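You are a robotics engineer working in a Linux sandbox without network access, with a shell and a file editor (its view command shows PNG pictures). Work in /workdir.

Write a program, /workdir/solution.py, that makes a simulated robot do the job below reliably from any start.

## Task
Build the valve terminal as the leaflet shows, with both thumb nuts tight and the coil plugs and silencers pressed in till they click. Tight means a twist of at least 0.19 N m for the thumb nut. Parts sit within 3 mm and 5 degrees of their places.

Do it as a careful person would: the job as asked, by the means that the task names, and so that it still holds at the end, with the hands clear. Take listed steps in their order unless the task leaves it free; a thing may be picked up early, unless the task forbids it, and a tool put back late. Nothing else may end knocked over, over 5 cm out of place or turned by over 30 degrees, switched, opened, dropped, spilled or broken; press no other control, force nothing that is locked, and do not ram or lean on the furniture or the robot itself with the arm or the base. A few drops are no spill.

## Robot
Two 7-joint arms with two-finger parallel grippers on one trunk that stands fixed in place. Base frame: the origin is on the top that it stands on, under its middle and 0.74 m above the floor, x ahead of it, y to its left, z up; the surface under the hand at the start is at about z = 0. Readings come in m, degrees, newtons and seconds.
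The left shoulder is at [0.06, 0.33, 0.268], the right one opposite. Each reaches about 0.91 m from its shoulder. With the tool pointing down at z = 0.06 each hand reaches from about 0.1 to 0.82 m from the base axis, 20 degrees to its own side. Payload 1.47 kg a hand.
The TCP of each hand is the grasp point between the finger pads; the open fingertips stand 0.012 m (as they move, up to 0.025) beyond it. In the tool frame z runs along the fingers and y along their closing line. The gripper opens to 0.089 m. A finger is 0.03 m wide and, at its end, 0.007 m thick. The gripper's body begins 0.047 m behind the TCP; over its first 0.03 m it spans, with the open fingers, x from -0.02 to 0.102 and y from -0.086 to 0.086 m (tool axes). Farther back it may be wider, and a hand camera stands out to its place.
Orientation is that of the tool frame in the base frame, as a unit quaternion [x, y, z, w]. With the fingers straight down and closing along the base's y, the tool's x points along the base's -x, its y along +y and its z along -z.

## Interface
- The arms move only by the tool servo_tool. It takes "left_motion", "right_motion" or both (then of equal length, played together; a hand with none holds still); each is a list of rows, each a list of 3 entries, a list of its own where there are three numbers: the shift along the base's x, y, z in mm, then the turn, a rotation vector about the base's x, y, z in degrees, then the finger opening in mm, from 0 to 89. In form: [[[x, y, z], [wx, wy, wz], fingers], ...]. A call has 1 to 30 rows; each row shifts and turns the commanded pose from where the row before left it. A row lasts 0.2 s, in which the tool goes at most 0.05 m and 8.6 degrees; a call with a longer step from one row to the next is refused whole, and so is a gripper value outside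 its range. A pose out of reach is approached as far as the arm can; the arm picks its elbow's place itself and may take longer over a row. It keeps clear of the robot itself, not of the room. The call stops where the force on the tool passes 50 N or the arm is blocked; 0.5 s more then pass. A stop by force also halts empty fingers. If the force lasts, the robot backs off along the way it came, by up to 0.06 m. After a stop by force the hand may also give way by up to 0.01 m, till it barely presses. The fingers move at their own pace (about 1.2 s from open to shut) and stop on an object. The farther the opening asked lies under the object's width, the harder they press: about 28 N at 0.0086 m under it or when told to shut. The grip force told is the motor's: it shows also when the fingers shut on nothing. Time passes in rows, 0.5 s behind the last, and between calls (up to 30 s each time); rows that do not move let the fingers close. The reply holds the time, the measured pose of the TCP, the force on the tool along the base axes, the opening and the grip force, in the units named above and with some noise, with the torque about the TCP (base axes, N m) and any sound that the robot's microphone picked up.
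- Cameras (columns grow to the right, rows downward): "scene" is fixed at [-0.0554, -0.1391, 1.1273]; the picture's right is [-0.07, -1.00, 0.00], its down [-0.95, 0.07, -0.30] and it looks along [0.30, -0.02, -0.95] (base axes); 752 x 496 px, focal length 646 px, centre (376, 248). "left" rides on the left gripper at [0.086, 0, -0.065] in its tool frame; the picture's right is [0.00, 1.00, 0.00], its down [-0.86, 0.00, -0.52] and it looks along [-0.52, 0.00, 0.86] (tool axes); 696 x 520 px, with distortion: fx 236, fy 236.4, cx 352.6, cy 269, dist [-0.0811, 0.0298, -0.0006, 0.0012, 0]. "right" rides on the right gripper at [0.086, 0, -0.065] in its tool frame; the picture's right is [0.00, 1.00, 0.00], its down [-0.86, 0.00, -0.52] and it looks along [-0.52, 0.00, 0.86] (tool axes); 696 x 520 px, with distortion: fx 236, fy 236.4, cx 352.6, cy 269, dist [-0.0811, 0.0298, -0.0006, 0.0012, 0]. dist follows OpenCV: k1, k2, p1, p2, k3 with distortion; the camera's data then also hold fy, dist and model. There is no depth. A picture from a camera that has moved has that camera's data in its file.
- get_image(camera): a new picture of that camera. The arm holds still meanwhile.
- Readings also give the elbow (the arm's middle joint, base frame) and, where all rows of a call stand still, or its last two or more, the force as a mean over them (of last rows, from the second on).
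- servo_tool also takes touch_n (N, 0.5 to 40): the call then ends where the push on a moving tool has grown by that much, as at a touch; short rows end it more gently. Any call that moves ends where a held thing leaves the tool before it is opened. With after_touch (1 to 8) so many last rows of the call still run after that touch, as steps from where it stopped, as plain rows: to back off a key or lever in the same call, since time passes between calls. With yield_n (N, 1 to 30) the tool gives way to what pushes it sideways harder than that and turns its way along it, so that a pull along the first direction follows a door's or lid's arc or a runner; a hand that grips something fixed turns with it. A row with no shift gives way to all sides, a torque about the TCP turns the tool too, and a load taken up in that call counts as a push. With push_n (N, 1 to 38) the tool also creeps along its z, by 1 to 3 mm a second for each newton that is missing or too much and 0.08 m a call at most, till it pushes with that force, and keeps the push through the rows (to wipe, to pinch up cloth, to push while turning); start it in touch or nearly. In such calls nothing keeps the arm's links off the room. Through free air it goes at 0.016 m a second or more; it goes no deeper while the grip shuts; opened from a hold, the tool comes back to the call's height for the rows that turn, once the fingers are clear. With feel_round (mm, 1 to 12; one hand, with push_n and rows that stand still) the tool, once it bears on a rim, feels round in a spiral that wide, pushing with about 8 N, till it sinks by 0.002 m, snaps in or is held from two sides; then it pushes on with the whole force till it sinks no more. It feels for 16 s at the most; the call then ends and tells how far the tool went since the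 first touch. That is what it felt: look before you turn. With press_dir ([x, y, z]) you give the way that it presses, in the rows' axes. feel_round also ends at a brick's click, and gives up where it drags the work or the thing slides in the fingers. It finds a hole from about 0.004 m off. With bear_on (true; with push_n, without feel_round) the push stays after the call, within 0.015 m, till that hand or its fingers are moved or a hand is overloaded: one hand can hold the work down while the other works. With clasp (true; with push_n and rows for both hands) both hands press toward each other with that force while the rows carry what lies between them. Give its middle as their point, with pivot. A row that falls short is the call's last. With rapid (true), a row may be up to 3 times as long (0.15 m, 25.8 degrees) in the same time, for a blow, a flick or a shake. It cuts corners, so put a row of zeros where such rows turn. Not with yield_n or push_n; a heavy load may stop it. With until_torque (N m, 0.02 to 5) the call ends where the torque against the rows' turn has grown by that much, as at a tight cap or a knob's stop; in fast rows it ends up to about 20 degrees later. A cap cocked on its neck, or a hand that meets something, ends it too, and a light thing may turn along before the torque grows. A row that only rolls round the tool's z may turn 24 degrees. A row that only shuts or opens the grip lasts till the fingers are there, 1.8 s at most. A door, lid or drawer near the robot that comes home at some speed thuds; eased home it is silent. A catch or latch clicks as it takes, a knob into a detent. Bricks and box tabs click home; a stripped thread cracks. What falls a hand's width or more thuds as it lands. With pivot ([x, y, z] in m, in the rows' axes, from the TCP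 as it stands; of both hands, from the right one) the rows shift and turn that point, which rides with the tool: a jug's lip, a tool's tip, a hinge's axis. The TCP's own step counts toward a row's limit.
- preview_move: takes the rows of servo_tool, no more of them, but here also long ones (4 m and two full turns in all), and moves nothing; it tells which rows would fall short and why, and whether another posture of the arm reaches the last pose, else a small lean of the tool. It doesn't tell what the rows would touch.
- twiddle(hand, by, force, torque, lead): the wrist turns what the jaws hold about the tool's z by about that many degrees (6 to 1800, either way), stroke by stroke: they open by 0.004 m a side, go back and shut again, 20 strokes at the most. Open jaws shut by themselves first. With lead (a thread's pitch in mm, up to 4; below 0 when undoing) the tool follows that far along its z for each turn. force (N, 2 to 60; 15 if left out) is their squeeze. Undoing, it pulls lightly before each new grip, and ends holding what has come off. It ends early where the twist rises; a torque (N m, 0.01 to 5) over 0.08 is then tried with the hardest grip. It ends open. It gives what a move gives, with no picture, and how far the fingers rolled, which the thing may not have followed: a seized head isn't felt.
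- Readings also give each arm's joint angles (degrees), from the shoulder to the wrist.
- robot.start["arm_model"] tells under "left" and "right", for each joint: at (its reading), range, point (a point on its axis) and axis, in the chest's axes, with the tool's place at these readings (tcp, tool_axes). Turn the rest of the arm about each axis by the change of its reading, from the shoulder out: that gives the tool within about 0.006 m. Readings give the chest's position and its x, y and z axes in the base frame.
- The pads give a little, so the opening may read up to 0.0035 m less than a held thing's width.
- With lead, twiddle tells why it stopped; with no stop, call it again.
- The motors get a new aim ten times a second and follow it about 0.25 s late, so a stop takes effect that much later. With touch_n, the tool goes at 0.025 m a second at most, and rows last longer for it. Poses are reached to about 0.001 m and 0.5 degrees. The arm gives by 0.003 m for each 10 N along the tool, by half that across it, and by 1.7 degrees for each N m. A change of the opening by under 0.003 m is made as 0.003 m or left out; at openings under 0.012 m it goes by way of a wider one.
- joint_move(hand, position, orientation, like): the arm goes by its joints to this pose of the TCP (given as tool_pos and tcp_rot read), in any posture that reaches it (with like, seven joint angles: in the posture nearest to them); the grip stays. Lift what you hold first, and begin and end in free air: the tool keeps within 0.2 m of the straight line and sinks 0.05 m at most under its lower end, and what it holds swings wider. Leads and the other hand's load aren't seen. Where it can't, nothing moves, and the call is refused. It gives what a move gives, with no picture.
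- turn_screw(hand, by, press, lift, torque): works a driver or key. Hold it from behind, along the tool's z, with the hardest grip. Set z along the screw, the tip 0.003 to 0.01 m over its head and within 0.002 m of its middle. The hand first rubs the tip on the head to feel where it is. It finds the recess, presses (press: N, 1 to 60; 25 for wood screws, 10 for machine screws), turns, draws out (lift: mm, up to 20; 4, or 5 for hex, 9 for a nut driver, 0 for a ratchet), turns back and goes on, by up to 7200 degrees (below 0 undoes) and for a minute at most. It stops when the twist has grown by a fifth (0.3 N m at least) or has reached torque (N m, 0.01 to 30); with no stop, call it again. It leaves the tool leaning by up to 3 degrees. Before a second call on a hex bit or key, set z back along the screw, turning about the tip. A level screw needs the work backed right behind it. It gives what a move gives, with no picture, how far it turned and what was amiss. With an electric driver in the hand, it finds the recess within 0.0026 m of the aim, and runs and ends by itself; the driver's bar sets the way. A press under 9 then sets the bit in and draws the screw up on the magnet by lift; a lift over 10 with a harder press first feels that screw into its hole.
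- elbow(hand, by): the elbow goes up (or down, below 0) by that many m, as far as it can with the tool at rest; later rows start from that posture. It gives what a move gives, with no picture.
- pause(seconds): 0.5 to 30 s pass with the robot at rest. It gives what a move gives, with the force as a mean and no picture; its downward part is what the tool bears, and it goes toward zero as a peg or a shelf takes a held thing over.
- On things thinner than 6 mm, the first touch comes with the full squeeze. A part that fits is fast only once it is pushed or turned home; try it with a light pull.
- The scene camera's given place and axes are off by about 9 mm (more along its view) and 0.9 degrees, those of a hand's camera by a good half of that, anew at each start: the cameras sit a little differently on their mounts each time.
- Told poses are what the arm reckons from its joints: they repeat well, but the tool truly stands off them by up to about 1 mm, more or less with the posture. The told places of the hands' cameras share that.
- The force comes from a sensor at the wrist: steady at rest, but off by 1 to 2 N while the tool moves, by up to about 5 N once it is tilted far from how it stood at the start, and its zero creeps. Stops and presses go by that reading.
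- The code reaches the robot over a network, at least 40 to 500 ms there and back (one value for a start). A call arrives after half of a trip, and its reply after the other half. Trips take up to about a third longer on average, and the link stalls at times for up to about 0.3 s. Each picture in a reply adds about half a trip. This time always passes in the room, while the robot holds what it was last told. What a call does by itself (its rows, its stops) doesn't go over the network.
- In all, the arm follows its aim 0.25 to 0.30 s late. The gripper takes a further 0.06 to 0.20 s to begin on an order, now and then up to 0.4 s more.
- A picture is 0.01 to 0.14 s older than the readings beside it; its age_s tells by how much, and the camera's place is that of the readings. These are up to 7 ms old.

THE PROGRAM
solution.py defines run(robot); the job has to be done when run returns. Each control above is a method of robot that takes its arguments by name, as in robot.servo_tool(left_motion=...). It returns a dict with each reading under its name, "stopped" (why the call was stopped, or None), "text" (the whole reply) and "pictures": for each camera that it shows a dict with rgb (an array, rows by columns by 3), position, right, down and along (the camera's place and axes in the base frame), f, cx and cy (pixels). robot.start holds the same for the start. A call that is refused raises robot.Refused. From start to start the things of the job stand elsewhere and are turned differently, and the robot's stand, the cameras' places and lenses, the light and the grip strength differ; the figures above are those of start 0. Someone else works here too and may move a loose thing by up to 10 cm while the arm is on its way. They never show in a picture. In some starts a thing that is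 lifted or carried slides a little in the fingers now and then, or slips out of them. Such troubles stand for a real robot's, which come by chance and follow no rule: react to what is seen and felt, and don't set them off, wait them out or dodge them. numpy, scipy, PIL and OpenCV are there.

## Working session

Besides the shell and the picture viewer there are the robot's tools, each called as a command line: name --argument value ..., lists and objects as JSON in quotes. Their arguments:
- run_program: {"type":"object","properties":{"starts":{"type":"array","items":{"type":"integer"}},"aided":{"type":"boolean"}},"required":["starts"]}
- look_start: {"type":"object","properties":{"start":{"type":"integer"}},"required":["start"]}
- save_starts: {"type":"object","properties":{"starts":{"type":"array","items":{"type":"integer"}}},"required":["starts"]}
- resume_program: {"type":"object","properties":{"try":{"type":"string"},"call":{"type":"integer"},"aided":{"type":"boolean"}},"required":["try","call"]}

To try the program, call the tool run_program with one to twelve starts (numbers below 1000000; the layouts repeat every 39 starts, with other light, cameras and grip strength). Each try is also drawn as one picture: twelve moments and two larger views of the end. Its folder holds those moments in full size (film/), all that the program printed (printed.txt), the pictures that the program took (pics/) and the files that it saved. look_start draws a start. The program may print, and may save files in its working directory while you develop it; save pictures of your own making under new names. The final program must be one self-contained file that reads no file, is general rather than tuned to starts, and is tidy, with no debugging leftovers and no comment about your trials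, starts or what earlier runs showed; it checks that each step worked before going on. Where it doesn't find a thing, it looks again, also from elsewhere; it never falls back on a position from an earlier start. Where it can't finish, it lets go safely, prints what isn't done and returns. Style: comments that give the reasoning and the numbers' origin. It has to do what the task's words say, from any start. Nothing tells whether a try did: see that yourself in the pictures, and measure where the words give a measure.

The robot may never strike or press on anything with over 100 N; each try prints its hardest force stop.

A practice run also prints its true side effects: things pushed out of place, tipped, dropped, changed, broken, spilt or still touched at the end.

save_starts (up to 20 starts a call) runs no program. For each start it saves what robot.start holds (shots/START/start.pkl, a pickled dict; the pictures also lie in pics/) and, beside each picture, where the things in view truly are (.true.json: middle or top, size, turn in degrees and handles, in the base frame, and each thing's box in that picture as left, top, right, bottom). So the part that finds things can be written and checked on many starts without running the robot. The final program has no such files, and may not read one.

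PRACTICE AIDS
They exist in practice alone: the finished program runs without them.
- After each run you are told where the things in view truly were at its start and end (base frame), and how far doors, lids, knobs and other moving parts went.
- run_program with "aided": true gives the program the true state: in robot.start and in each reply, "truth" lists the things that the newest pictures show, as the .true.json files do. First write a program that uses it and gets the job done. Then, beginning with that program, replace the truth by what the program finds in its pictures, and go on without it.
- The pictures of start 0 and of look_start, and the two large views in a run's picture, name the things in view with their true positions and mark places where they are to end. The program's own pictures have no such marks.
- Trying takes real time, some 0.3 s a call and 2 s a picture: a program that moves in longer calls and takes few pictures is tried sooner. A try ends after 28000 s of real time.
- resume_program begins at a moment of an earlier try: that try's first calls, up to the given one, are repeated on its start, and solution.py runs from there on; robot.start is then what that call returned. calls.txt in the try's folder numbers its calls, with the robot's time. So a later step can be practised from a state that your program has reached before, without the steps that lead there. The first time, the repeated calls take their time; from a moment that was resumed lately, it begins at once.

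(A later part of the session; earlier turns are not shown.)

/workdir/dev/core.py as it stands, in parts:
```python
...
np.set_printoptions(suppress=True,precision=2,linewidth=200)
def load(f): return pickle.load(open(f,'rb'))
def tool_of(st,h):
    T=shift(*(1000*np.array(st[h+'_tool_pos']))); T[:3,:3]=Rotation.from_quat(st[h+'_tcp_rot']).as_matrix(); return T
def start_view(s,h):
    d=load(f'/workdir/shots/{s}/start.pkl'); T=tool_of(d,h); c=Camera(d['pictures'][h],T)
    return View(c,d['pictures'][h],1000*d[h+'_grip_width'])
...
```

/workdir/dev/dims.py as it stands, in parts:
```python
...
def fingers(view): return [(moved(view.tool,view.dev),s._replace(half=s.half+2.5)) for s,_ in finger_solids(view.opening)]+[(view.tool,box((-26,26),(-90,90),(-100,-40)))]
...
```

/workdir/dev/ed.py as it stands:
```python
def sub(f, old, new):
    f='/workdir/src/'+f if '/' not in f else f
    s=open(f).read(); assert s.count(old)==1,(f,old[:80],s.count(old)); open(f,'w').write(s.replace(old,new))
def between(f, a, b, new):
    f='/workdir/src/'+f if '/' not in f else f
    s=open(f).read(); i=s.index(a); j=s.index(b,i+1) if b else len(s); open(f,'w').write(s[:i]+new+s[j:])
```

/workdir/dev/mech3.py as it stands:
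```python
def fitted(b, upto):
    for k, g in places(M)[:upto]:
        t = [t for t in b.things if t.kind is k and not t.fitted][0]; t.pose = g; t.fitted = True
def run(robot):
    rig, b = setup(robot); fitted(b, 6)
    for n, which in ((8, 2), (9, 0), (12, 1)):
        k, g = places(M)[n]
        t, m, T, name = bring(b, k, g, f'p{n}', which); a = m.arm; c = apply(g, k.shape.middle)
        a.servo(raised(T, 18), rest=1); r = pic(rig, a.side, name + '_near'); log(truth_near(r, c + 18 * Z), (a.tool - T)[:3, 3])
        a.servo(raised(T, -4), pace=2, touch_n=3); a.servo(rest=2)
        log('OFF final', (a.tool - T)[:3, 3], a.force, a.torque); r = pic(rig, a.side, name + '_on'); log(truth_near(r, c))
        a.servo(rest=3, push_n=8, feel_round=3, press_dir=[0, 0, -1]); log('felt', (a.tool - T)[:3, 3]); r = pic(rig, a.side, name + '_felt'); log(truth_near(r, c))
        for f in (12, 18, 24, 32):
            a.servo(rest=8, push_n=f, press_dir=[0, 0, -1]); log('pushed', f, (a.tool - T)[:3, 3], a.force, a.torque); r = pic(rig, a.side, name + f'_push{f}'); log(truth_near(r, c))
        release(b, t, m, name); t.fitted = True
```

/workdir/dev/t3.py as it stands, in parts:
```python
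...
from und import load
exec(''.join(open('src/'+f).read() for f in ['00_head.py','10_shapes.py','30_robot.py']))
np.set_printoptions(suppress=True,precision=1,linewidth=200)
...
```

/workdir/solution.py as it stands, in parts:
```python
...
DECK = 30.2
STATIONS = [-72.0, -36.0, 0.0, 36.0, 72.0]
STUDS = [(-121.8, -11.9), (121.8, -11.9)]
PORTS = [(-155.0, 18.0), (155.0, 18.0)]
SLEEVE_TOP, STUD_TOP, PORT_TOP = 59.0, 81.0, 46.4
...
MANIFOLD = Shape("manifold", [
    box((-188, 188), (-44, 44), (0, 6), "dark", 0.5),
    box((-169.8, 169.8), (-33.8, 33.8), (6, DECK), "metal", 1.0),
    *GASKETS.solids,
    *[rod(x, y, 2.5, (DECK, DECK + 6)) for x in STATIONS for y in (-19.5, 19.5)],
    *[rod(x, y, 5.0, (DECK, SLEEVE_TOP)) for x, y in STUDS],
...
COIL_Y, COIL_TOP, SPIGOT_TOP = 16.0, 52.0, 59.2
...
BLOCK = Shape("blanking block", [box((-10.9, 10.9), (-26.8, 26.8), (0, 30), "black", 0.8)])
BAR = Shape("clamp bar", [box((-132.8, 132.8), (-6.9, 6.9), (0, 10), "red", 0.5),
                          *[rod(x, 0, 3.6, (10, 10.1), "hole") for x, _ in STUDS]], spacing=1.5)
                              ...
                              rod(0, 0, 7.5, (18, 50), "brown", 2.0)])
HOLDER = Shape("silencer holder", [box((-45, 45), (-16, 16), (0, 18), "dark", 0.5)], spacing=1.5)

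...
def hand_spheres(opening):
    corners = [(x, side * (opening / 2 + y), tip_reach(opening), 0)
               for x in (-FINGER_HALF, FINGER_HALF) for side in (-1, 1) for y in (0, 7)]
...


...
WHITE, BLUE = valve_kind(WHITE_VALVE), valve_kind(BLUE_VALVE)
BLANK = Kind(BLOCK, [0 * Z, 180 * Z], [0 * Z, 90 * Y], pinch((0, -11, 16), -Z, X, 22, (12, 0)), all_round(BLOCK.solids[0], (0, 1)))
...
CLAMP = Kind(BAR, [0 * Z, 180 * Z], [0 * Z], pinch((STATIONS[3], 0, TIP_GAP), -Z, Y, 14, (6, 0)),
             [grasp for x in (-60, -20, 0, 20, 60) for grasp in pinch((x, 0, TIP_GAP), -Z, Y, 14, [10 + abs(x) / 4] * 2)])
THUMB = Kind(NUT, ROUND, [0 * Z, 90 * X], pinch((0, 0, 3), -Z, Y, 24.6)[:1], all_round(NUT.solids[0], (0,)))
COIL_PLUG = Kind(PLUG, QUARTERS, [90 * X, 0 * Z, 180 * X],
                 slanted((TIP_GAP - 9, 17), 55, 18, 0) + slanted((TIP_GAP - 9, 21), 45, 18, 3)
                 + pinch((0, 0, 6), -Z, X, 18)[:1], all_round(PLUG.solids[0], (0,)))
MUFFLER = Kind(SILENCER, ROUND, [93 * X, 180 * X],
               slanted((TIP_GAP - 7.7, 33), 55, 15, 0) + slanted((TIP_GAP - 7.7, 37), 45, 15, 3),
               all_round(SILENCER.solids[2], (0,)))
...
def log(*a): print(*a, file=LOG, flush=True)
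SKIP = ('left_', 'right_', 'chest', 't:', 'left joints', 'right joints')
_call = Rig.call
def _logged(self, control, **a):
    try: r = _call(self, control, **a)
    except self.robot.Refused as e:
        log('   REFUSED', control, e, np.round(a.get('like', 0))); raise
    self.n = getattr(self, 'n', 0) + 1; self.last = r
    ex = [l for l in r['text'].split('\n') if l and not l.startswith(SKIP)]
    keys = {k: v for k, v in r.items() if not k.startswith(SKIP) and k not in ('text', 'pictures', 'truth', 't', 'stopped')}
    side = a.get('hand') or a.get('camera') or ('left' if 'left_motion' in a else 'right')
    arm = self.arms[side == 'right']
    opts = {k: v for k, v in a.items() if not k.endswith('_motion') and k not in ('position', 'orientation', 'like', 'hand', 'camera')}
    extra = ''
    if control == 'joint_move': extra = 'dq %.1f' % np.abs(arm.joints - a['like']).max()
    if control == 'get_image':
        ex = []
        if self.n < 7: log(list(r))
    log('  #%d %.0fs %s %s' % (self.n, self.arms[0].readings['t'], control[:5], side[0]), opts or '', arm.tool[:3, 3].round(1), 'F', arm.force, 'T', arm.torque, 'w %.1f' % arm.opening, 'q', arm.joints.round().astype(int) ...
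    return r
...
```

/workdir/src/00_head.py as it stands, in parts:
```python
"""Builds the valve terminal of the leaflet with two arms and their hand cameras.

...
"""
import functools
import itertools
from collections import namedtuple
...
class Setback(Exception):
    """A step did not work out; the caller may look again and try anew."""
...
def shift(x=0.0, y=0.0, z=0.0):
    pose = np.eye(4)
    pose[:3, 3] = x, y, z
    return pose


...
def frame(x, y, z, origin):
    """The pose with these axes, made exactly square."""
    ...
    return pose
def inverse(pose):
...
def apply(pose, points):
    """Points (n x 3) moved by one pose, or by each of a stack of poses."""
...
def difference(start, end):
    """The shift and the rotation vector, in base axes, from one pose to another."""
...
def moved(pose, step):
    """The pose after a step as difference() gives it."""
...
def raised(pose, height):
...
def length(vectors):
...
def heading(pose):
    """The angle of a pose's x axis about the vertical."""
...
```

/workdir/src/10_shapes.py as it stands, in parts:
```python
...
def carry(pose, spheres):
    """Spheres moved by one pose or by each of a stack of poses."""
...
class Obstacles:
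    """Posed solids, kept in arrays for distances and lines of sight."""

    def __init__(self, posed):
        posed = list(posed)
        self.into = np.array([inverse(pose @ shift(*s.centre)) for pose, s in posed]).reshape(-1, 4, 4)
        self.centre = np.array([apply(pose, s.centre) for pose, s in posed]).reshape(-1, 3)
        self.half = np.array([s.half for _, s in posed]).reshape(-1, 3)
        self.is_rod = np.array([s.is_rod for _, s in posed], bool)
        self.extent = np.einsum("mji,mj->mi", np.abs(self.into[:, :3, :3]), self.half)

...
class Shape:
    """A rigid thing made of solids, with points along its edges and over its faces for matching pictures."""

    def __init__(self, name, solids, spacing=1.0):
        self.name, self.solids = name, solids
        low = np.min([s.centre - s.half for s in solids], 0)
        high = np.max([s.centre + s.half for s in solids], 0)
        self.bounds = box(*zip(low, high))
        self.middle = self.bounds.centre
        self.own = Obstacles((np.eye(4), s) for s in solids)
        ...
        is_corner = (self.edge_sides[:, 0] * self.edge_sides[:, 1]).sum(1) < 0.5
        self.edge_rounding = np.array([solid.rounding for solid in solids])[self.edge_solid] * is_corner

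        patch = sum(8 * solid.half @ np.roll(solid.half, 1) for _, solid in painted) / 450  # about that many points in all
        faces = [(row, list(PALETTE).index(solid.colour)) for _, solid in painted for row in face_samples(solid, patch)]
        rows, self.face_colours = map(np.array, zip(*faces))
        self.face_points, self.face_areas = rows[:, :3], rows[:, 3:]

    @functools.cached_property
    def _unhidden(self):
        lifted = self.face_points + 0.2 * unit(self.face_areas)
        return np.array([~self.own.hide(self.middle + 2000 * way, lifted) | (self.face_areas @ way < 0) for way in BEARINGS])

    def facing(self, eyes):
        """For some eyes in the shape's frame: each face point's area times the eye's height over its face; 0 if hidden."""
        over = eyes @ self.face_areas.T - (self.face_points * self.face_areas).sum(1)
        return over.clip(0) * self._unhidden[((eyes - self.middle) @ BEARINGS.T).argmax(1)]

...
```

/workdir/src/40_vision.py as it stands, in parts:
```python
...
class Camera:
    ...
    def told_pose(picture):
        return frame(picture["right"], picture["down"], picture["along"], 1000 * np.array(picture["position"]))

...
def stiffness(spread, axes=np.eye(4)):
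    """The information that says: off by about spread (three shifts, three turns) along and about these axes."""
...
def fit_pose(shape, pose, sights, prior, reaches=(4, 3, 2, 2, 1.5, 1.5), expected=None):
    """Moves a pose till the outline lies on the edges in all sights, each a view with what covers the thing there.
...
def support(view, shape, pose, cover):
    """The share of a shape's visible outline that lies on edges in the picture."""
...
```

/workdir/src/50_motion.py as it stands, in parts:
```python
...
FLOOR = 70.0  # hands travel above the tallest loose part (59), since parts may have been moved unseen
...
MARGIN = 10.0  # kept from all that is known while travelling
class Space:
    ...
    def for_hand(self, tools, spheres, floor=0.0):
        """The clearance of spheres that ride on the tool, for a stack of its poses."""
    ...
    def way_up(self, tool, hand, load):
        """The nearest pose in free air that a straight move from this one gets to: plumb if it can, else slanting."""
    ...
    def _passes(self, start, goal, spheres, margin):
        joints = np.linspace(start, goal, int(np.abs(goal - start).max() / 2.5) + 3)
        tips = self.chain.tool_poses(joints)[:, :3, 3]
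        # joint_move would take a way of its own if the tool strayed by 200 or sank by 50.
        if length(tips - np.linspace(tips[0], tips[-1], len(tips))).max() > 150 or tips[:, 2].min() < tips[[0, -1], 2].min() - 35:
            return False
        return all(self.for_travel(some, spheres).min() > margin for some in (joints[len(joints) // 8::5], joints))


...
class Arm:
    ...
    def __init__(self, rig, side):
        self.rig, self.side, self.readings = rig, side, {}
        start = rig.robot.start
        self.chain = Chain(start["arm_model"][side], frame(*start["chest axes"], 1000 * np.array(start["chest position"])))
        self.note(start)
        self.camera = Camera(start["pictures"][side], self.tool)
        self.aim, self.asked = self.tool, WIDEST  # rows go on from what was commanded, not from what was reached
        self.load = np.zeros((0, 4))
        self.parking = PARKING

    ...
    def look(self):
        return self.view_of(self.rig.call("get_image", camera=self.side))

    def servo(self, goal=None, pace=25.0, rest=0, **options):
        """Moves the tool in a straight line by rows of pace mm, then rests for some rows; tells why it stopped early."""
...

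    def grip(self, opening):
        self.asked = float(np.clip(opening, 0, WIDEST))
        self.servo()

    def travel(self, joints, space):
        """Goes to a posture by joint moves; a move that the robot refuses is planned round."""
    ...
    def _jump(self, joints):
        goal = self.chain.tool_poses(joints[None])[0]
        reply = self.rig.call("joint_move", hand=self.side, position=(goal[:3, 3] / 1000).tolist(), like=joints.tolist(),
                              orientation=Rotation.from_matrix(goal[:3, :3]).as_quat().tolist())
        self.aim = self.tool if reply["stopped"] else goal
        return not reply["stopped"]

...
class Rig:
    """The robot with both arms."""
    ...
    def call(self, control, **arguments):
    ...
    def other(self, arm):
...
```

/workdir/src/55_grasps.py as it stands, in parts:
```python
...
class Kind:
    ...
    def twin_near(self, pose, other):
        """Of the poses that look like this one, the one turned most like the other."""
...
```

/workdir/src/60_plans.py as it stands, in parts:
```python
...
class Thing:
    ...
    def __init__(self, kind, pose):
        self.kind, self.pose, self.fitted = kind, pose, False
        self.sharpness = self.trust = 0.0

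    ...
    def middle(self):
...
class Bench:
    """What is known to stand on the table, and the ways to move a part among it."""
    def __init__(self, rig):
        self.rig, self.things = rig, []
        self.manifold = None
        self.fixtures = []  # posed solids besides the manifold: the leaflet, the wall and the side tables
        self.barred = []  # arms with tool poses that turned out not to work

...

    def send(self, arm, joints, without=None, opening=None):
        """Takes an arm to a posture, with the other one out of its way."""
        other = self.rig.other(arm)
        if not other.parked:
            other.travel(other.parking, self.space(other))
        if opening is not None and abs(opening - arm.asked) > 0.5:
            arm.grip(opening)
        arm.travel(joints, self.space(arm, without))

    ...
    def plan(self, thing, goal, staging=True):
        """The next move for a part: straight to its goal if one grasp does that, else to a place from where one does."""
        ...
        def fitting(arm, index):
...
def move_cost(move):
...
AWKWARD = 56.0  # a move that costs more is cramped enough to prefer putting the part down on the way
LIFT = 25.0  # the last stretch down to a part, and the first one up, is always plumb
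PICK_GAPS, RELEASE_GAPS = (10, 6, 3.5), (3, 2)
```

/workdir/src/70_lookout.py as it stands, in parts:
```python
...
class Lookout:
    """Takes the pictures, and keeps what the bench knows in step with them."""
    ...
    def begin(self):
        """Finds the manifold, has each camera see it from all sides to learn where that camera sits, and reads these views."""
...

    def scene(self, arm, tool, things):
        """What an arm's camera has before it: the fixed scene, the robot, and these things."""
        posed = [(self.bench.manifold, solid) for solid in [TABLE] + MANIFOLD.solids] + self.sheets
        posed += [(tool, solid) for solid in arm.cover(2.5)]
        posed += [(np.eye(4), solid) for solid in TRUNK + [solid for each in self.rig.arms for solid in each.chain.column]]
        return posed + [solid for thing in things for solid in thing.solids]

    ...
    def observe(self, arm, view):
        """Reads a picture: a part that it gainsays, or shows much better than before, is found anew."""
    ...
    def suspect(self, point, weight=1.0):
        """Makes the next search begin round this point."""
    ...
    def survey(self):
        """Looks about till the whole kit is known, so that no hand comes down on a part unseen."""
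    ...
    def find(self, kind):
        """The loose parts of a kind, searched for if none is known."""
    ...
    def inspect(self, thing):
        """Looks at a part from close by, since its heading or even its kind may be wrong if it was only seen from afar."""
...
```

```bash
cd /workdir; python - <<'EOF'
import sys; sys.path.insert(0,'dev')
from ed import *
sub('00_head.py','import functools\n','import copy\nimport functools\n')
sub('10_shapes.py','''    @functools.cached_property
    def _unhidden''','''    def around(self, point, radius):
        """The same shape with only its edges near a point, which becomes its middle."""
        near, keep = copy.copy(self), length(self.edge_points - point) < radius
        for name in ("edge_points", "edge_sides", "edge_solid", "edge_rounding"):
            setattr(near, name, getattr(self, name)[keep])
        near.middle = point
        return near

    @functools.cached_property
    def _unhidden''')
sub('50_motion.py','''    def grip(self, opening):''','''    def go(self, goal, **options):
        """A straight move on which nothing is to be met."""
        if stopped := self.servo(goal, **options):
            raise Setback(f"the hand did not get through ({stopped.split(';')[0]})")

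    def settle(self, goal):
        """Goes to a pose, feeling its way, and takes out the millimetre that the servo may leave."""
        self.go(goal, pace=5, touch_n=8, rest=1)
        for _ in range(2):
            miss = difference(self.tool, goal)
            if length(miss[:3]) > 0.35 or length(miss[3:]) > 0.25:
                self.go(moved(self.aim, miss), rest=1)

    def grip(self, opening):''')
sub('60_plans.py','def send(self, arm, joints, without=None, opening=None):','def send(self, arm, joints, opening=None):')
sub('60_plans.py','arm.travel(joints, self.space(arm, without))','arm.travel(joints, self.space(arm))')
open('src/40_vision.py','a').write('''

def best_fit(view, shape, guesses, cover, prior):
    """Of the fits from several first guesses, the one with the most support, and that support."""
    poses = [fit_pose(shape, guess, [(view, cover)], prior, (5, 4, 3, 2, 1.5, 1.5)) for guess in guesses]
    return max(((pose, support(view, shape, pose, cover)) for pose in poses), key=lambda fit: fit[1])
''')
EOF
cat > src/80_handling.py <<'EOF'
# ---------------------------------------------------------------- picking up and putting down

def gap_between(kind, pose, other):
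    """How far a part's middle is shifted (mm), and the part turned (degrees), from one pose to another."""
    to_middle = shift(*kind.shape.middle)
    step = difference(pose @ to_middle, other @ to_middle)
    return length(step[:3]), length(step[3:])


class Hold:
    """A part between an arm's fingers, with its pose in the tool's frame."""

    def __init__(self, thing, move):
        self.thing, self.move, self.arm, self.shape = thing, move, move.arm, thing.kind.shape
        # Closing, the fingers centre the part and square it up; along their faces it stays as it lay.
        to_middle = shift(*self.shape.middle)
        planned = inverse(move.grasp.tool) @ to_middle
        step = difference(planned, inverse(self.arm.tool) @ thing.pose @ to_middle) * (1, 0, 1, 0, 1, 0)
        self.pose = moved(planned, step) @ inverse(to_middle)

    @property
    def lost(self):
        return self.arm.opening < self.move.grasp.width - 4.5  # the pads give by up to 3.5

    def measure(self, view):
        """Finds the part in the fingers; it may have slid along their faces, or swivelled between them."""
        cover, to_middle = Obstacles((view.tool, solid) for solid in self.arm.cover(0)), shift(*self.shape.middle)
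        slides = [(0, 0, 0, 0, 0, 0)] + [(x, 0, z, 0, angle, 0) for x, z in ((0, 0), (4, 0), (-4, 0), (0, 4), (3, 8), (-3, 8))
                                         for angle in (-10, 0, 10)]
        guesses = [view.tool @ moved(self.pose @ to_middle, np.array(slide, float)) @ inverse(to_middle) for slide in slides]
        # One picture tells the range poorly, so the part counts as unmoved unless another pose fits clearly better.
        still, backing = best_fit(view, self.shape, guesses[:1], cover, stiffness((0.15, 0.5, 0.15, 0.1, 0.3, 0.1), view.tool))
        slid, better = best_fit(view, self.shape, guesses, cover, stiffness((3, 0.5, 3, 0.1, 8, 0.1), view.tool))
        self.pose = inverse(view.tool) @ (slid if better > backing + 0.12 else still)
        self.arm.load = carry(self.pose, self.thing.kind.spheres)
        return max(backing, better)


class Hands:
    """Takes parts from the table and puts them back on it."""

    def __init__(self, lookout):
        self.lookout, self.bench = lookout, lookout.bench
        self.hold = None

    def look_again(self, arm, thing):
        """Finds a part anew in this arm's picture, and gives it as it now lies; it has to be about where it was."""
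        thing.sharpness = 0
        self.lookout.observe(arm, arm.look())
        near = [other for other in self.bench.loose(thing.kind) if length(other.middle - thing.middle) < 20]
        if not near:
            raise Setback(f"the {thing.kind.name} is no longer there")
        return min(near, key=lambda other: length(other.middle - thing.middle))

    def pick(self, thing, move):
        """Takes a part and lifts it into free air."""
        bench, arm, kind, grasp = self.bench, move.arm, thing.kind, move.grasp
        try:
            bench.send(arm, move.pick.joints, move.pick.opening)
        except Setback:
            bench.barred.append((arm.side, move.pick.pose @ grasp.tool))
            raise
        thing = self.look_again(arm, thing)
        pose = kind.twin_near(thing.pose, move.pick.pose)
        access = bench.access(arm, bench.space(arm, thing), kind, grasp, pose[None], PICK_GAPS).get(np.sign(arm.joints[5]))
        if access is None or gap_between(kind, move.pick.pose, pose)[1] > 20:
            raise Setback(f"the {kind.name} lies otherwise than it seemed")
        move, tool = move._replace(pick=access), pose @ grasp.tool
        if access.opening != move.pick.opening or abs(arm.asked - access.opening) > 0.5:
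            arm.grip(access.opening)
        try:
            arm.go(access.hover)
            arm.go(raised(tool, LIFT), touch_n=8)
            arm.go(tool, pace=5, touch_n=8, rest=1)
        except Setback:
            bench.barred.append((arm.side, tool))
            thing.sharpness = 0
            raise

        # Someone may have moved it meanwhile; if not, this closest look tells best how it will sit in the fingers.
        view, thing.pose = arm.look(), pose
        cover = Obstacles(self.lookout.scene(arm, view.tool, [other for other in bench.things if other is not thing], grown=0))
        if refine(view, thing, cover, stiffness((1.5, 1.5, 0.3, 0.2, 0.2, 3))) < 0.4:
            thing.sharpness = 0
            raise Setback(f"the {kind.name} is not between the fingers")
        arm.grip(0)
        if abs(arm.opening - grasp.width + 1.5) > 3:
            thing.sharpness = 0
            arm.grip(access.opening)
            raise Setback(f"the fingers did not close on the {kind.name} as they should")
        bench.things.remove(thing)
        self.hold = Hold(thing, move)
        arm.load = carry(self.hold.pose, kind.spheres)
        arm.go(raised(tool, LIFT), pace=12)
        arm.go(access.hover, pace=15)

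    def carry_to(self, access):
        hold = self.hold
        try:
            self.bench.send(hold.arm, access.joints)
        except Setback:
            if not hold.lost:
                self.bench.barred.append((hold.arm.side, access.pose @ hold.move.grasp.tool))
            raise

    def let_go(self, opening):
        """Opens the fingers; the part stays where the hand has it."""
        hold, self.hold = self.hold, None
        hold.thing.pose, hold.thing.sharpness = hold.arm.tool @ hold.pose, 0
        hold.arm.load = hold.arm.load[:0]
        self.bench.things.append(hold.thing)
        hold.arm.grip(opening)

    def set_down(self, access):
        """Puts the held part on the table, by touch."""
        hold, arm = self.hold, self.hold.arm
        self.carry_to(access)
        hold.measure(arm.look())
        # However the part sits in the fingers now, the hand keeps its planned tilt and only stops higher or lower.
        tool = access.pose @ hold.move.grasp.tool
        tool = raised(tool, max(-apply(tool @ hold.pose, hold.shape.edge_points)[:, 2].min(), -1))
        arm.go(raised(tool, LIFT), touch_n=8)
        arm.go(raised(tool, 6), touch_n=8)
        arm.servo(raised(tool, -3), pace=1.5, touch_n=3)
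        if hold.lost:
            raise Setback(f"the {hold.thing.kind.name} slipped")
        self.let_go(access.opening)
        self.lookout.upset.add(hold.thing.kind)
        self.withdraw(arm)
        self.lookout.observe(arm, arm.look())

    def withdraw(self, arm):
        """Takes a hand up into free air."""
        space, hand = self.bench.space(arm), hand_spheres(arm.opening)
        if space.for_hand(arm.tool[None], np.vstack([hand, arm.load]), FLOOR - MARGIN)[0] <= MARGIN:
            above = raised(arm.aim, LIFT)
            hover = space.way_up(above, hand, arm.load)
            arm.servo(above, pace=12)
            arm.servo(raised(above, 70) if hover is None else hover)

    def recover(self):
        """After a setback: puts back what is still held, frees the hands, and looks at where it happened."""
        for _ in range(3):
            if self.hold and not self.hold.lost:
                try:
                    self.withdraw(self.hold.arm)
                    self.set_down(self.hold.move.pick)
                except Setback:
                    continue
        if self.hold and not self.hold.lost:  # no way back: down to whatever lies below, so that nothing falls
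            arm = self.hold.arm
            arm.servo(raised(arm.aim, -arm.aim[2, 3]), pace=3, touch_n=4)
            self.let_go(arm.opening + 6)
        if self.hold:
            arm = self.hold.arm
            self.lookout.upset.add(self.hold.thing.kind)
            self.lookout.suspect(arm.tool[:3, 3], 3)
            self.hold, arm.load = None, arm.load[:0]
        for arm in self.bench.rig.arms:
            if not arm.parked:
                self.withdraw(arm)
                self.lookout.observe(arm, arm.look())
EOF
cat > src/90_job.py <<'EOF'
# ---------------------------------------------------------------- the job

# A step of the leaflet: its part's place on the manifold, and from how far above that the part slides on to it.
Step = namedtuple("Step", "name kind place depth")
BAR_FOOT, NUT_FOOT = DECK + 30, DECK + 40
STEPS = [Step(f"{kind.name} in station {number}", kind, shift(STATIONS[number - 1], 0, DECK), 6)
         for number, kind in ((1, WHITE), (2, BLUE), (3, WHITE), (5, BLUE), (4, BLANK))]
STEPS += [Step("clamp bar", CLAMP, shift(0, STUDS[0][1], BAR_FOOT), STUD_TOP - BAR_FOOT + 1)]
STEPS += [Step(f"{side} thumb nut", THUMB, shift(x, y, NUT_FOOT), STUD_TOP - NUT_FOOT + 1)
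          for side, (x, y) in zip(("left", "right"), STUDS)]
STEPS += [Step(f"coil plug in station {number}", COIL_PLUG, shift(STATIONS[number - 1], COIL_Y, DECK + COIL_TOP), 7.5)
          for number in (1, 2, 3, 5)]
STEPS += [Step(f"{side} silencer", MUFFLER, shift(x, y, PORT_TOP - STEM), STEM) for side, (x, y) in zip(("left", "right"), PORTS)]

PITCH = 1.0  # of the M6 studs
TIGHT = 0.26  # N m: the 0.19 that the task asks for, and a third more for the wrist's reading


@functools.lru_cache(maxsize=2)
def terminal(names):
    """The manifold with the parts of these steps on it, as one shape."""
    parts = [solid._replace(centre=solid.centre + step.place[:3, 3]) for step in STEPS if step.name in names
             for solid in step.kind.shape.solids]
    return Shape("terminal", MANIFOLD.solids + parts, spacing=1.5)


class Job:
    """Goes through the leaflet's steps, and checks each."""

    def __init__(self, robot):
        self.rig = Rig(robot)
        self.bench = Bench(self.rig)
        self.lookout = Lookout(self.bench)
        self.hands = Hands(self.lookout)
        self.fitted = {}  # the things in place, by their steps' names

    def build(self):
        self.lookout.begin()
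        self.lookout.survey()
        for step in STEPS:
            self.persist(step.name, lambda: self.install(step))
            # A nut tightened alone would lever the bar's other end up, so both are run down first.
            if step.name == "right thumb nut":
                for nut in [each for each in STEPS if each.kind is THUMB][::-1]:
                    self.persist(f"tightening the {nut.name}", lambda: self.tighten(nut))

    def persist(self, name, attempt):
        """Repeats an attempt till it says that it is done, clearing up after each setback."""
        for _ in range(12):
            try:
                if attempt():
                    return
            except Setback as setback:
                print(f"{name}: {setback}")
                self.hands.recover()
        raise Setback(f"{name} did not succeed")

    # ------------------------------------------------ getting a part to its place

    def install(self, step):
        """Makes one move towards a step; tells whether its part is in place now."""
        bench, goal = self.bench, self.bench.manifold @ step.place
        things = sorted(self.lookout.find(step.kind), key=lambda thing: length(thing.middle - goal[:3, 3]))
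        plans = [(thing, bench.plan(thing, goal, staging=False)) for thing in things]
        plans = sorted(((thing, move) for thing, move in plans if move and move_cost(move) < AWKWARD), key=lambda plan: move_cost(plan[1]))
        for thing, move in itertools.chain(plans, ((thing, bench.plan(thing, goal)) for thing in things)):
            if thing.sharpness < 0.7 and not thing.inspected:
                thing.inspected = True
                self.lookout.inspect(thing)
                return False
            if move:
                self.hands.pick(thing, move)
                if move.fits:
                    self.insert(step)
                else:
                    self.hands.set_down(move.place)
                return move.fits
        bench.barred.clear()
        raise Setback(f"there is no way to get hold of the {step.kind.name}")

    def manifold_in(self, arm, view, step, extra=()):
        """The manifold's pose as this picture shows it round a step's place, which cancels the errors of arm and camera."""
        shape = terminal(frozenset(self.fitted) - {step.name}).around(step.place[:3, 3], 100 + step.kind.shape.bounds.half[0])
        loose = [solid for thing in self.bench.things if not thing.fitted for solid in thing.solids]
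        cover = Obstacles([(view.tool, solid) for solid in arm.cover(1.5)] + loose + list(extra))
        return fit_pose(shape, self.bench.manifold, [(view, cover)], stiffness((0.8, 0.8, 0.5, 0.15, 0.15, 0.15)), (5, 4, 3, 2, 1.5, 1.5))

    def aim(self, step):
        """The tool's pose that puts the held part in its place, from one picture that shows both."""
        hold, arm = self.hands.hold, self.hands.hold.arm
        view = arm.look()
        if hold.lost or hold.measure(view) < 0.3:
            raise Setback(f"the {step.kind.name} does not sit well in the fingers")
        manifold = self.manifold_in(arm, view, step, [(view.tool @ hold.pose, solid) for solid in hold.shape.solids])
        tool = manifold @ inverse(self.bench.manifold) @ hold.move.place.pose @ inverse(hold.pose)
        # The planned pose has room; one that makes up for a slide may not.
        way = np.array([raised(tool, height) for height in (0, 8, 16, 30)])
        if (self.bench.space(arm).for_hand(way, hand_spheres(hold.move.grasp.width)).min() < -1
                or length(difference(tool, hold.move.place.pose @ hold.move.grasp.tool)[3:]) > 20):
            raise Setback(f"the {step.kind.name} has slid too far in the fingers")
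        return tool

    def insert(self, step):
        """Takes the held part to its place and makes it fast there."""
        hands, hold, arm = self.hands, self.hands.hold, self.hands.hold.arm
        hands.carry_to(hold.move.place)
        tool = self.aim(step)
        arm.go(raised(tool, max(LIFT, step.depth + 8)), touch_n=8)
        for _ in range(3):
            arm.go(raised(tool, step.depth + 6), touch_n=8, rest=1)
            tool = self.aim(step)
            arm.settle(raised(tool, step.depth + 4))
            if self.seat(step, arm, tool):
                break
            if hold.lost:
                raise Setback(f"the {step.kind.name} slipped")
            arm.servo(raised(arm.aim, step.depth + 6 + tool[2, 3] - arm.aim[2, 3]), pace=8)
        else:
            raise Setback(f"the {step.kind.name} does not go in")
        hands.let_go(hold.move.place.opening)
        if step.kind is THUMB:
            self.run_down(step, arm, hold.thing, tool)
        hands.withdraw(arm)
        height = self.locate(step, arm, hold.thing)
        if abs(height) > 2:
            raise Setback(f"the {step.kind.name} stands {height:.1f} mm off its seat")
        hold.thing.pose, hold.thing.fitted = self.bench.manifold @ step.place, True
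        self.fitted[step.name] = hold.thing

    def seat(self, step, arm, tool):
        """Lowers the part by touch, feels for its way in if it stands on a rim, and presses it home; tells whether it got there."""
        self.rig.heard = ""
        arm.servo(raised(arm.aim, -step.depth - 8), pace=2, touch_n=5)
        # A nut rests on the thread's start, 6 above the bar, and a push fit on its catch, 4 above its seat.
        rest = {THUMB: 6, COIL_PLUG: 4, MUFFLER: 4}.get(step.kind, 0)
        if arm.tool[2, 3] - tool[2, 3] > rest + 1.8 and not self.hands.hold.lost:
            arm.servo(rest=3, push_n=8, feel_round=3, press_dir=[0, 0, -1])
        if self.hands.hold.lost or arm.tool[2, 3] - tool[2, 3] > rest + 2.5:
            return False
        if step.kind not in (COIL_PLUG, MUFFLER):
            return True
        for push in (20, 24, 28):  # beyond 30 the pads slide
            if not self.rig.heard:
                arm.servo(rest=8, push_n=push, press_dir=[0, 0, -1])
        arm.servo(raised(arm.aim, 0.5))
        return bool(self.rig.heard)

    def locate(self, step, arm, thing):
        """Looks for a part that was let go on its place; gives how high it stands above its seat."""
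        view, shape = arm.look(), step.kind.shape
        self.bench.things.remove(thing)
        manifold = self.manifold_in(arm, view, step, thing.solids)
        cover = Obstacles(self.lookout.scene(arm, view.tool, self.bench.things, grown=1))
        place = manifold @ step.place
        guesses = [raised(place, height) for height in np.arange(0, step.depth + 2, 3)]
        pose, backing = best_fit(view, shape, guesses, cover, stiffness((0.3, 0.3, 3, 0.5, 0.5, 0.5)))
        if backing < 0.45:
            self.lookout.upset.add(step.kind)
            self.lookout.suspect(place[:3, 3], 3)
            raise Setback(f"the {step.kind.name} is not on its place")
        thing.pose = self.bench.manifold @ inverse(manifold) @ pose
        self.bench.things.append(thing)
        return pose[2, 3] - place[2, 3]

    # ------------------------------------------------ the nuts

    def twiddle(self, arm, degrees, **options):
        reply = self.rig.call("twiddle", hand=arm.side, by=degrees, force=15, lead=PITCH * np.sign(degrees), **options)
        arm.aim, arm.asked = arm.tool, arm.opening
        return reply

    def run_down(self, step, arm, thing, tool):
        """Turns a nut down its stud till it is just clear of the bar."""
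        for _ in range(6):
            height = self.locate(step, arm, thing)
            if height < 0.9:
                return
            here = shift(*(tool[:3, 3] - arm.tool[:3, 3])) @ arm.tool  # over the stud, however the wrist is rolled
            arm.go(raised(here, height), pace=5, rest=1)
            if self.twiddle(arm, max(90, 360 * min(height - 0.3, 4) / PITCH))["stopped"] and height < 5:
                return

    def tighten(self, step):
        bench, thing, grasp = self.bench, self.fitted[step.name], THUMB.fitting[0]
        options = [(access.cost + 20 * arm.parked, arm, access) for arm in self.rig.arms
                   for access in bench.access(arm, bench.space(arm, thing, parked=True), THUMB, grasp,
                                              thing.pose @ THUMB.twins, (6,)).values()]
        if not options:
            bench.barred.clear()
            raise Setback("neither hand gets at it")
        _, arm, access = min(options, key=lambda option: option[0])
        bench.send(arm, access.joints, access.opening)
        manifold = self.manifold_in(arm, arm.look(), step, thing.solids)
        tool = manifold @ inverse(bench.manifold) @ access.pose @ grasp.tool
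        arm.go(raised(tool, LIFT), touch_n=8)
        arm.settle(raised(tool, 1))
        for _ in range(5):
            reply = self.twiddle(arm, 720, torque=TIGHT)
            # It is tight once a fresh grip meets the whole torque without turning it any further.
            if "rose to the torque" in (reply["stopped"] or "") and reply["fingers rolled"] < 45:
                self.hands.withdraw(arm)
                return True
        raise Setback("it does not get tight")


def run(robot):
    job = Job(robot)
    try:
        job.build()
    except Setback as setback:
        print(f"Stopped: {setback}. Not done: {', '.join(step.name for step in STEPS if step.name not in job.fitted)}.")
    job.hands.recover()
EOF
python - <<'EOF'
import sys; sys.path.insert(0,'dev')
from ed import *
sub('70_lookout.py','def scene(self, arm, tool, things):','def scene(self, arm, tool, things, grown=2.5):')
sub('70_lookout.py','for solid in arm.cover(2.5)]','for solid in arm.cover(grown)]')
sub('60_plans.py','self.sharpness = self.trust = 0.0','self.sharpness, self.trust, self.inspected = 0.0, 0.0, False')
EOF
cat > dev/dbg.py <<'EOF'
import pickle, os, time, traceback
np.set_printoptions(suppress=True, precision=2, linewidth=250)
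LOG = open('log.txt', 'w')
def log(*a): print(*a, file=LOG, flush=True)
SKIP = ('left_', 'right_', 'chest', 't:', 'left joints', 'right joints')
G = dict(n=0, pics=0, truth=[], job=None, t0=time.time())
_call = Rig.call
def _logged(self, control, **a):
    try: r = _call(self, control, **a)
    except self.robot.Refused as e:
        G['n'] += 1; log('   REFUSED', control, e, np.round(a.get('like', 0))); raise
    G['n'] += 1
    if r.get('truth') is not None and r.get('pictures'): G['truth'] = r['truth']
    keys = {k: v for k, v in r.items() if not k.startswith(SKIP) and k not in ('text', 'pictures', 'truth', 't', 'stopped', 'taken')}
    side = a.get('hand') or a.get('camera') or ('left' if 'left_motion' in a else 'right')
    arm = self.arms[side == 'right']
    opts = {k: v for k, v in a.items() if not k.endswith('_motion') and k not in ('position', 'orientation', 'like', 'hand', 'camera', 'press_dir')}
    extra = 'dq %.1f' % np.abs(arm.joints - a['like']).max() if control == 'joint_move' else ''
    if control == 'get_image':
        G['pics'] += 1; job = G['job']; P = dict(r['pictures'][side]); P['rgb'] = cv2.imencode('.png', np.asarray(P['rgb'], np.uint8))[1]
        h = job.hands.hold
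        pickle.dump(dict(P=P, truth=r.get('truth'), state={k: v for k, v in self.arms[0].readings.items() if k not in ('pictures', 'truth', 'text', 'arm_model')},
                         things=[(t.kind.name, t.pose, t.fitted, t.sharpness, t.trust) for t in job.bench.things], fitted=list(job.fitted), n=G['n'],
                         hold=h and (h.thing.kind.name, h.pose, h.move.grasp)), open('%03d_%s.pkl' % (G['pics'], side[0]), 'wb'))
        log('  #%d PIC %03d_%s' % (G['n'], G['pics'], side[0]), 'by', traceback.extract_stack()[-3].name); return r
    log('  #%d %.0fs %s %s' % (G['n'], self.arms[0].readings['t'], control[:5], side[0]), opts or '', arm.tool[:3, 3].round(1), 'F', arm.force, 'w %.1f' % arm.opening, 'q', arm.joints.round().astype(int), (r.get('stopped') or '')[:110], keys or '', extra)
    return r
Rig.call = _logged
def wrap(cls, name, after=None, before=None):
    old = getattr(cls, name)
    def new(self, *a, **k):
        b = before(self, *a, **k) if before else None
        r = old(self, *a, **k)
        if after: after(self, r, b, *a, **k)
        return r
    setattr(cls, name, new)
def truth_near(c, d=20): return [(u['name'][-6:], (1000 * np.array(u['centre']) - c).round(1), u['yaw'], u['tilt']) for u in G['truth'] if length(1000 * np.array(u['centre']) - c) < d]
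def _begun(self, *a):
    b = self.bench; pickle.dump((b.manifold, [x.camera.mount for x in b.rig.arms]), open('cal.pkl', 'wb')); pickle.dump(self.sheets, open('sheets.pkl', 'wb'))
    log('BEGUN M', b.manifold[:2, 3], round(heading(b.manifold), 1), len(self.sightings), 'tent', self.sheets[0][0][:2, 3], [difference(x.camera.told_mount, x.camera.mount) for x in b.rig.arms])
wrap(Lookout, 'begin', _begun)
def _obs(self, r, b, arm, view):
    old, t0 = b; now = self.bench.things
    f = lambda t: '%s(%.0f,%.0f,%.0f|%.0f s%.1f t%.1f)' % (t.kind.name.replace('silencer holder', 'holder')[:5], *t.middle, heading(t.pose), t.sharpness, t.trust)
    log('   obs %d things %.1fs' % (len(now), time.time() - t0), ' '.join('-' + f(t) for t in old if t not in now and not any(length(u.middle - t.middle) < 8 and u.kind is t.kind for u in now)), ' '.join('+' + f(t) for t in now if t not in old))
wrap(Lookout, 'observe', _obs, lambda self, *a: (list(self.bench.things), time.time()))
wrap(Lookout, 'search', None, lambda self: log('SEARCH'))
wrap(Lookout, 'inspect', None, lambda self, t: log('INSPECT', t.kind.name, t.middle))
wrap(Hands, 'pick', None, lambda self, t, m: log('PICK', t.kind.name, t.middle.round(), m.arm.side, 'fits' if m.fits else 'STAGE to %s' % m.place.pose[:3, 3].round(), 'cost %.0f %.0f %.0f' % (m.grasp.cost, m.pick.cost, m.place.cost), 'real %.0f' % (time.time() - G['t0'])))
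def _held(self, r, b, thing, move):
    tm = shift(*self.shape.middle); log('   hold vs plan', difference(inverse(move.grasp.tool) @ tm, self.pose @ tm))
wrap(Hold, '__init__', _held)
def _meas(self, r, b, view):
    tm = shift(*self.shape.middle); log('   measure %.2f' % r, difference(b @ tm, self.pose @ tm), 'truth', truth_near(apply(view.tool @ self.pose, self.shape.middle)))
wrap(Hold, 'measure', _meas, lambda self, v: self.pose)
wrap(Job, 'manifold_in', lambda self, r, b, arm, view, step, *a: log('   manifold', difference(self.bench.manifold @ step.place, r @ step.place)))
wrap(Job, 'seat', lambda self, r, b, step, arm, tool: log('SEAT', step.name, r, 'from', b, 'to', difference(tool, arm.tool)), lambda self, step, arm, tool: difference(tool, arm.tool))
wrap(Job, 'locate', lambda self, r, b, step, arm, thing: log('   locate %.1f' % r, truth_near(apply(self.bench.manifold @ step.place, step.kind.shape.middle))))
_refine = refine
def refine(view, thing, cover, prior):
    p = thing.middle; r = _refine(view, thing, cover, prior)
    if prior is not ON_TABLE: log('   low %.2f' % r, thing.middle - p, 'truth', truth_near(thing.middle))
    return r
_print = print
def print(*a, **k):
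    if 'file' not in k: log('SAY', *a)
    _print(*a, **k)
wrap(Job, '__init__', lambda self, r, b, robot: (G.update(job=self), pickle.dump(robot.start, open('start.pkl', 'wb'))))
_run = run
def run(robot):
    try: _run(robot)
    except Exception: log(traceback.format_exc()); raise
    finally: print('real %.0f cpu %.0f sim %.0f calls %d pics %d fitted %d' % (time.time() - G['t0'], time.process_time(), G['job'].rig.arms[0].readings['t'], G['n'], G['pics'], len(G['job'].fitted)))
EOF
python - <<'EOF'
s=open('/workdir/dev/core.py').read()
s=s.replace("def load(f): return pickle.load(open(f,'rb'))","""def load(f):
    d=pickle.load(open(f,'rb'))
    if isinstance(d,dict) and 'P' in d and np.ndim(d['P']['rgb'])<3: d['P']['rgb']=cv2.imdecode(d['P']['rgb'],1)
    return d""")
open('/workdir/dev/core.py','w').write(s)
EOF
python build.py dev/dbg.py; python -m pyflakes solution.py 2>&1 | head; python -c "import ast;ast.parse(open('solution.py').read())"; cat dev/und.py; (while sleep 20; do echo $(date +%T) $(ps -eo rss,pcpu,comm --sort=-rss | sed -n 2,4p); done > /tmp/ps.txt 2>&1 &)
```

```text
python3.13: No module named pyflakes
import pickle, numpy as np, cv2, sys
def K(P): return np.array([[P['f'],0,P['cx']],[0,P.get('fy',P['f']),P['cy']],[0,0,1]])
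def load(f): return pickle.load(open(f,'rb'))
def bgr(P): return np.ascontiguousarray(P['rgb'][:,:,::-1])
```

run_program --starts '[2,3,6]' --aided true

```text
start 2: the program crashed; ended at 46 s after 24 calls; force stops 0; side effects: none; picture: runs/021_start2/film.png
truly, at the start (base frame, m): solenoid valve middle [0.256, 0.549, 0.03], turned 166.0 degrees; solenoid valve middle [0.23, 0.259, 0.03], turned -152.0 degrees; solenoid valve middle [0.336, 0.418, 0.03], turned -169.0 degrees; solenoid valve middle [0.374, 0.152, 0.03], turned 118.0 degrees; blanking block middle [0.398, 0.445, 0.015], turned -15.0 degrees; clamp bar middle [0.228, 0.06, 0.005], turned -95.0 degrees; thumb nut middle [0.334, -0.217, 0.009], turned -83.0 degrees; thumb nut middle [0.169, -0.023, 0.009], turned 47.0 degrees; silencer middle [0.136, -0.08, 0.008], turned 139.0 degrees; silencer middle [0.178, -0.22, 0.008], turned 54.0 degrees; coil plug middle [0.171, 0.15, 0.009], turned -20.0 degrees; coil plug middle [0.273, -0.213, 0.009], turned -163.0 degrees; coil plug middle [0.274, -0.154, 0.009], turned 110.0 degrees; coil plug middle [0.381, -0.09, 0.009], turned -110.0 degrees; leaflet middle [0.559, 0.151, 0.133], turned -95.0 degrees; silencer holder middle [0.395, -0.22, 0.009], turned -90.0 degrees
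truly, at the end (base frame, m): solenoid valve middle [0.23, 0.259, 0.03], turned -152.0 degrees; solenoid valve middle [0.374, 0.152, 0.03], turned 118.0 degrees; clamp bar middle [0.228, 0.06, 0.005], turned -95.0 degrees; thumb nut middle [0.334, -0.217, 0.009], turned -83.0 degrees; thumb nut middle [0.169, -0.023, 0.009], turned 47.0 degrees; silencer middle [0.136, -0.08, 0.008], turned 139.0 degrees; silencer middle [0.178, -0.22, 0.008], turned 54.0 degrees; coil plug middle [0.171, 0.15, 0.009], turned -20.0 degrees; coil plug middle [0.273, -0.213, 0.009], turned -163.0 degrees; coil plug middle [0.274, -0.154, 0.009], turned 110.0 degrees; coil plug middle [0.381, -0.09, 0.009], turned -110.0 degrees; leaflet middle [0.559, 0.151, 0.133], turned -95.0 degrees; silencer holder middle [0.395, -0.22, 0.009], turned -90.0 degrees
real 107 cpu 34 sim 46 calls 24 pics 6 fitted 0
Traceback (most recent call last):
  File "solution.py", line 2034, in run
    try: _run(robot)
         ~~~~^^^^^^^
  File "solution.py", line 1958, in run
    job.build()
    ~~~~~~~~~^^
  File "solution.py", line 1787, in build
    self.lookout.begin()
    ~~~~~~~~~~~~~~~~~~^^
  File "solution.py", line 1997, in new
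    if after: after(self, r, b, *a, **k)
              ~~~~~^^^^^^^^^^^^^^^^^^^^^
  File "solution.py", line 2002, in _begun
    b = self.bench; pickle.dump((b.manifold, [x.camera.mount for x in b.rig.arms]), open('cal.pkl', 'wb')); pickle.dump(self.sheets, open('sheets.pkl', 'wb'))
                                                                                                            ~~~~~~~~~~~^^^^^^^^^^^^^^^^^^^^^^^^^^^^^^^^^^^^^^^
_pickle.PicklingError: Can't pickle <class '<run_path>.Solid'>: import of module '<run_path>' failed

start 3: the program crashed; ended at 47 s after 25 calls; force stops 0; side effects: none; picture: runs/021_start3/film.png
truly, at the start (base frame, m): solenoid valve middle [0.301, 0.28, 0.03], turned 109.0 degrees; solenoid valve middle [0.295, 0.441, 0.03], turned -89.0 degrees; solenoid valve middle [0.093, 0.172, 0.03], turned -2.0 degrees; solenoid valve middle [0.302, 0.371, 0.03], turned -76.0 degrees; blanking block middle [0.207, 0.401, 0.015], turned -155.0 degrees; clamp bar middle [0.239, 0.142, 0.005], turned -91.0 degrees; thumb nut middle [0.104, -0.001, 0.009], turned 83.0 degrees; thumb nut middle [0.227, -0.025, 0.009], turned -75.0 degrees; silencer middle [0.163, 0.147, 0.008], turned 101.0 degrees; silencer middle [0.352, -0.418, 0.008], turned -99.0 degrees; coil plug middle [0.216, -0.259, 0.009], turned 53.0 degrees; coil plug middle [0.39, -0.122, 0.009], turned -68.0 degrees; coil plug middle [0.098, -0.057, 0.009], turned 63.0 degrees; coil plug middle [0.157, -0.247, 0.009], turned 121.0 degrees; leaflet middle [0.566, 0.068, 0.133], turned -82.0 degrees; silencer holder middle [0.395, -0.22, 0.009], turned -90.0 degrees
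truly, at the end (base frame, m): solenoid valve middle [0.301, 0.28, 0.03], turned 109.0 degrees; solenoid valve middle [0.295, 0.441, 0.03], turned -89.0 degrees; solenoid valve middle [0.093, 0.172, 0.03], turned -2.0 degrees; blanking block middle [0.207, 0.401, 0.015], turned -155.0 degrees; clamp bar middle [0.239, 0.142, 0.005], turned -91.0 degrees; thumb nut middle [0.104, -0.001, 0.009], turned 83.0 degrees; thumb nut middle [0.227, -0.025, 0.009], turned -75.0 degrees; silencer middle [0.163, 0.147, 0.008], turned 101.0 degrees; silencer middle [0.352, -0.418, 0.008], turned -99.0 degrees; coil plug middle [0.216, -0.259, 0.009], turned 53.0 degrees; coil plug middle [0.39, -0.122, 0.009], turned -68.0 degrees; coil plug middle [0.098, -0.057, 0.009], turned 63.0 degrees; coil plug middle [0.157, -0.247, 0.009], turned 121.0 degrees; leaflet middle [0.566, 0.068, 0.133], turned -82.0 degrees; silencer holder middle [0.395, -0.22, 0.009], turned -90.0 degrees
real 106 cpu 32 sim 47 calls 25 pics 6 fitted 0
Traceback (most recent call last):
  File "solution.py", line 2034, in run
    try: _run(robot)
         ~~~~^^^^^^^
  File "solution.py", line 1958, in run
    job.build()
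    ~~~~~~~~~^^
  File "solution.py", line 1787, in build
    self.lookout.begin()
    ~~~~~~~~~~~~~~~~~~^^
  File "solution.py", line 1997, in new
    if after: after(self, r, b, *a, **k)
              ~~~~~^^^^^^^^^^^^^^^^^^^^^
  File "solution.py", line 2002, in _begun
    b = self.bench; pickle.dump((b.manifold, [x.camera.mount for x in b.rig.arms]), open('cal.pkl', 'wb')); pickle.dump(self.sheets, open('sheets.pkl', 'wb'))
                                                                                                            ~~~~~~~~~~~^^^^^^^^^^^^^^^^^^^^^^^^^^^^^^^^^^^^^^^
_pickle.PicklingError: Can't pickle <class '<run_path>.Solid'>: import of module '<run_path>' failed

start 6: the program crashed; ended at 53 s after 25 calls; force stops 0; side effects: none; picture: runs/021_start6/film.png
truly, at the start (base frame, m): solenoid valve middle [0.304, 0.582, 0.03], turned -164.0 degrees; solenoid valve middle [0.265, 0.401, 0.03], turned -139.0 degrees; solenoid valve middle [0.422, 0.46, 0.03], turned -101.0 degrees; solenoid valve middle [0.177, 0.413, 0.03], turned -122.0 degrees; blanking block middle [0.154, 0.148, 0.015], turned 86.0 degrees; clamp bar middle [0.332, 0.174, 0.005], turned 80.0 degrees; thumb nut middle [0.329, -0.127, 0.009], turned -144.0 degrees; thumb nut middle [0.19, -0.218, 0.009], turned -33.0 degrees; silencer middle [0.289, -0.173, 0.008], turned -67.0 degrees; silencer middle [0.225, -0.35, 0.008], turned -96.0 degrees; coil plug middle [0.46, -0.364, 0.009], turned 76.0 degrees; coil plug middle [0.144, 0.03, 0.009], turned 175.0 degrees; coil plug middle [0.313, 0.006, 0.009], turned 133.0 degrees; coil plug middle [0.096, 0.069, 0.009], turned -35.0 degrees; leaflet middle [0.511, 0.078, 0.133], turned -100.0 degrees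; silencer holder middle [0.345, -0.22, 0.009], turned -90.0 degrees
truly, at the end (base frame, m): solenoid valve middle [0.304, 0.582, 0.03], turned -164.0 degrees; solenoid valve middle [0.265, 0.401, 0.03], turned -139.0 degrees; solenoid valve middle [0.422, 0.46, 0.03], turned -101.0 degrees; blanking block middle [0.154, 0.148, 0.015], turned 86.0 degrees; clamp bar middle [0.332, 0.174, 0.005], turned 80.0 degrees; thumb nut middle [0.329, -0.127, 0.009], turned -144.0 degrees; thumb nut middle [0.19, -0.218, 0.009], turned -33.0 degrees; silencer middle [0.289, -0.173, 0.008], turned -67.0 degrees; silencer middle [0.225, -0.35, 0.008], turned -96.0 degrees; coil plug middle [0.46, -0.364, 0.009], turned 76.0 degrees; coil plug middle [0.144, 0.03, 0.009], turned 175.0 degrees; coil plug middle [0.313, 0.006, 0.009], turned 133.0 degrees; coil plug middle [0.096, 0.069, 0.009], turned -35.0 degrees; leaflet middle [0.511, 0.078, 0.133], turned -100.0 degrees; silencer holder middle [0.345, -0.22, 0.009], turned -90.0 degrees
real 106 cpu 30 sim 52 calls 25 pics 6 fitted 0
Traceback (most recent call last):
  File "solution.py", line 2034, in run
    try: _run(robot)
         ~~~~^^^^^^^
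  File "solution.py", line 1958, in run
    job.build()
    ~~~~~~~~~^^
  File "solution.py", line 1787, in build
    self.lookout.begin()
    ~~~~~~~~~~~~~~~~~~^^
  File "solution.py", line 1997, in new
    if after: after(self, r, b, *a, **k)
              ~~~~~^^^^^^^^^^^^^^^^^^^^^
  File "solution.py", line 2002, in _begun
    b = self.bench; pickle.dump((b.manifold, [x.camera.mount for x in b.rig.arms]), open('cal.pkl', 'wb')); pickle.dump(self.sheets, open('sheets.pkl', 'wb'))
                                                                                                            ~~~~~~~~~~~^^^^^^^^^^^^^^^^^^^^^^^^^^^^^^^^^^^^^^^
_pickle.PicklingError: Can't pickle <class '<run_path>.Solid'>: import of module '<run_path>' failed
```

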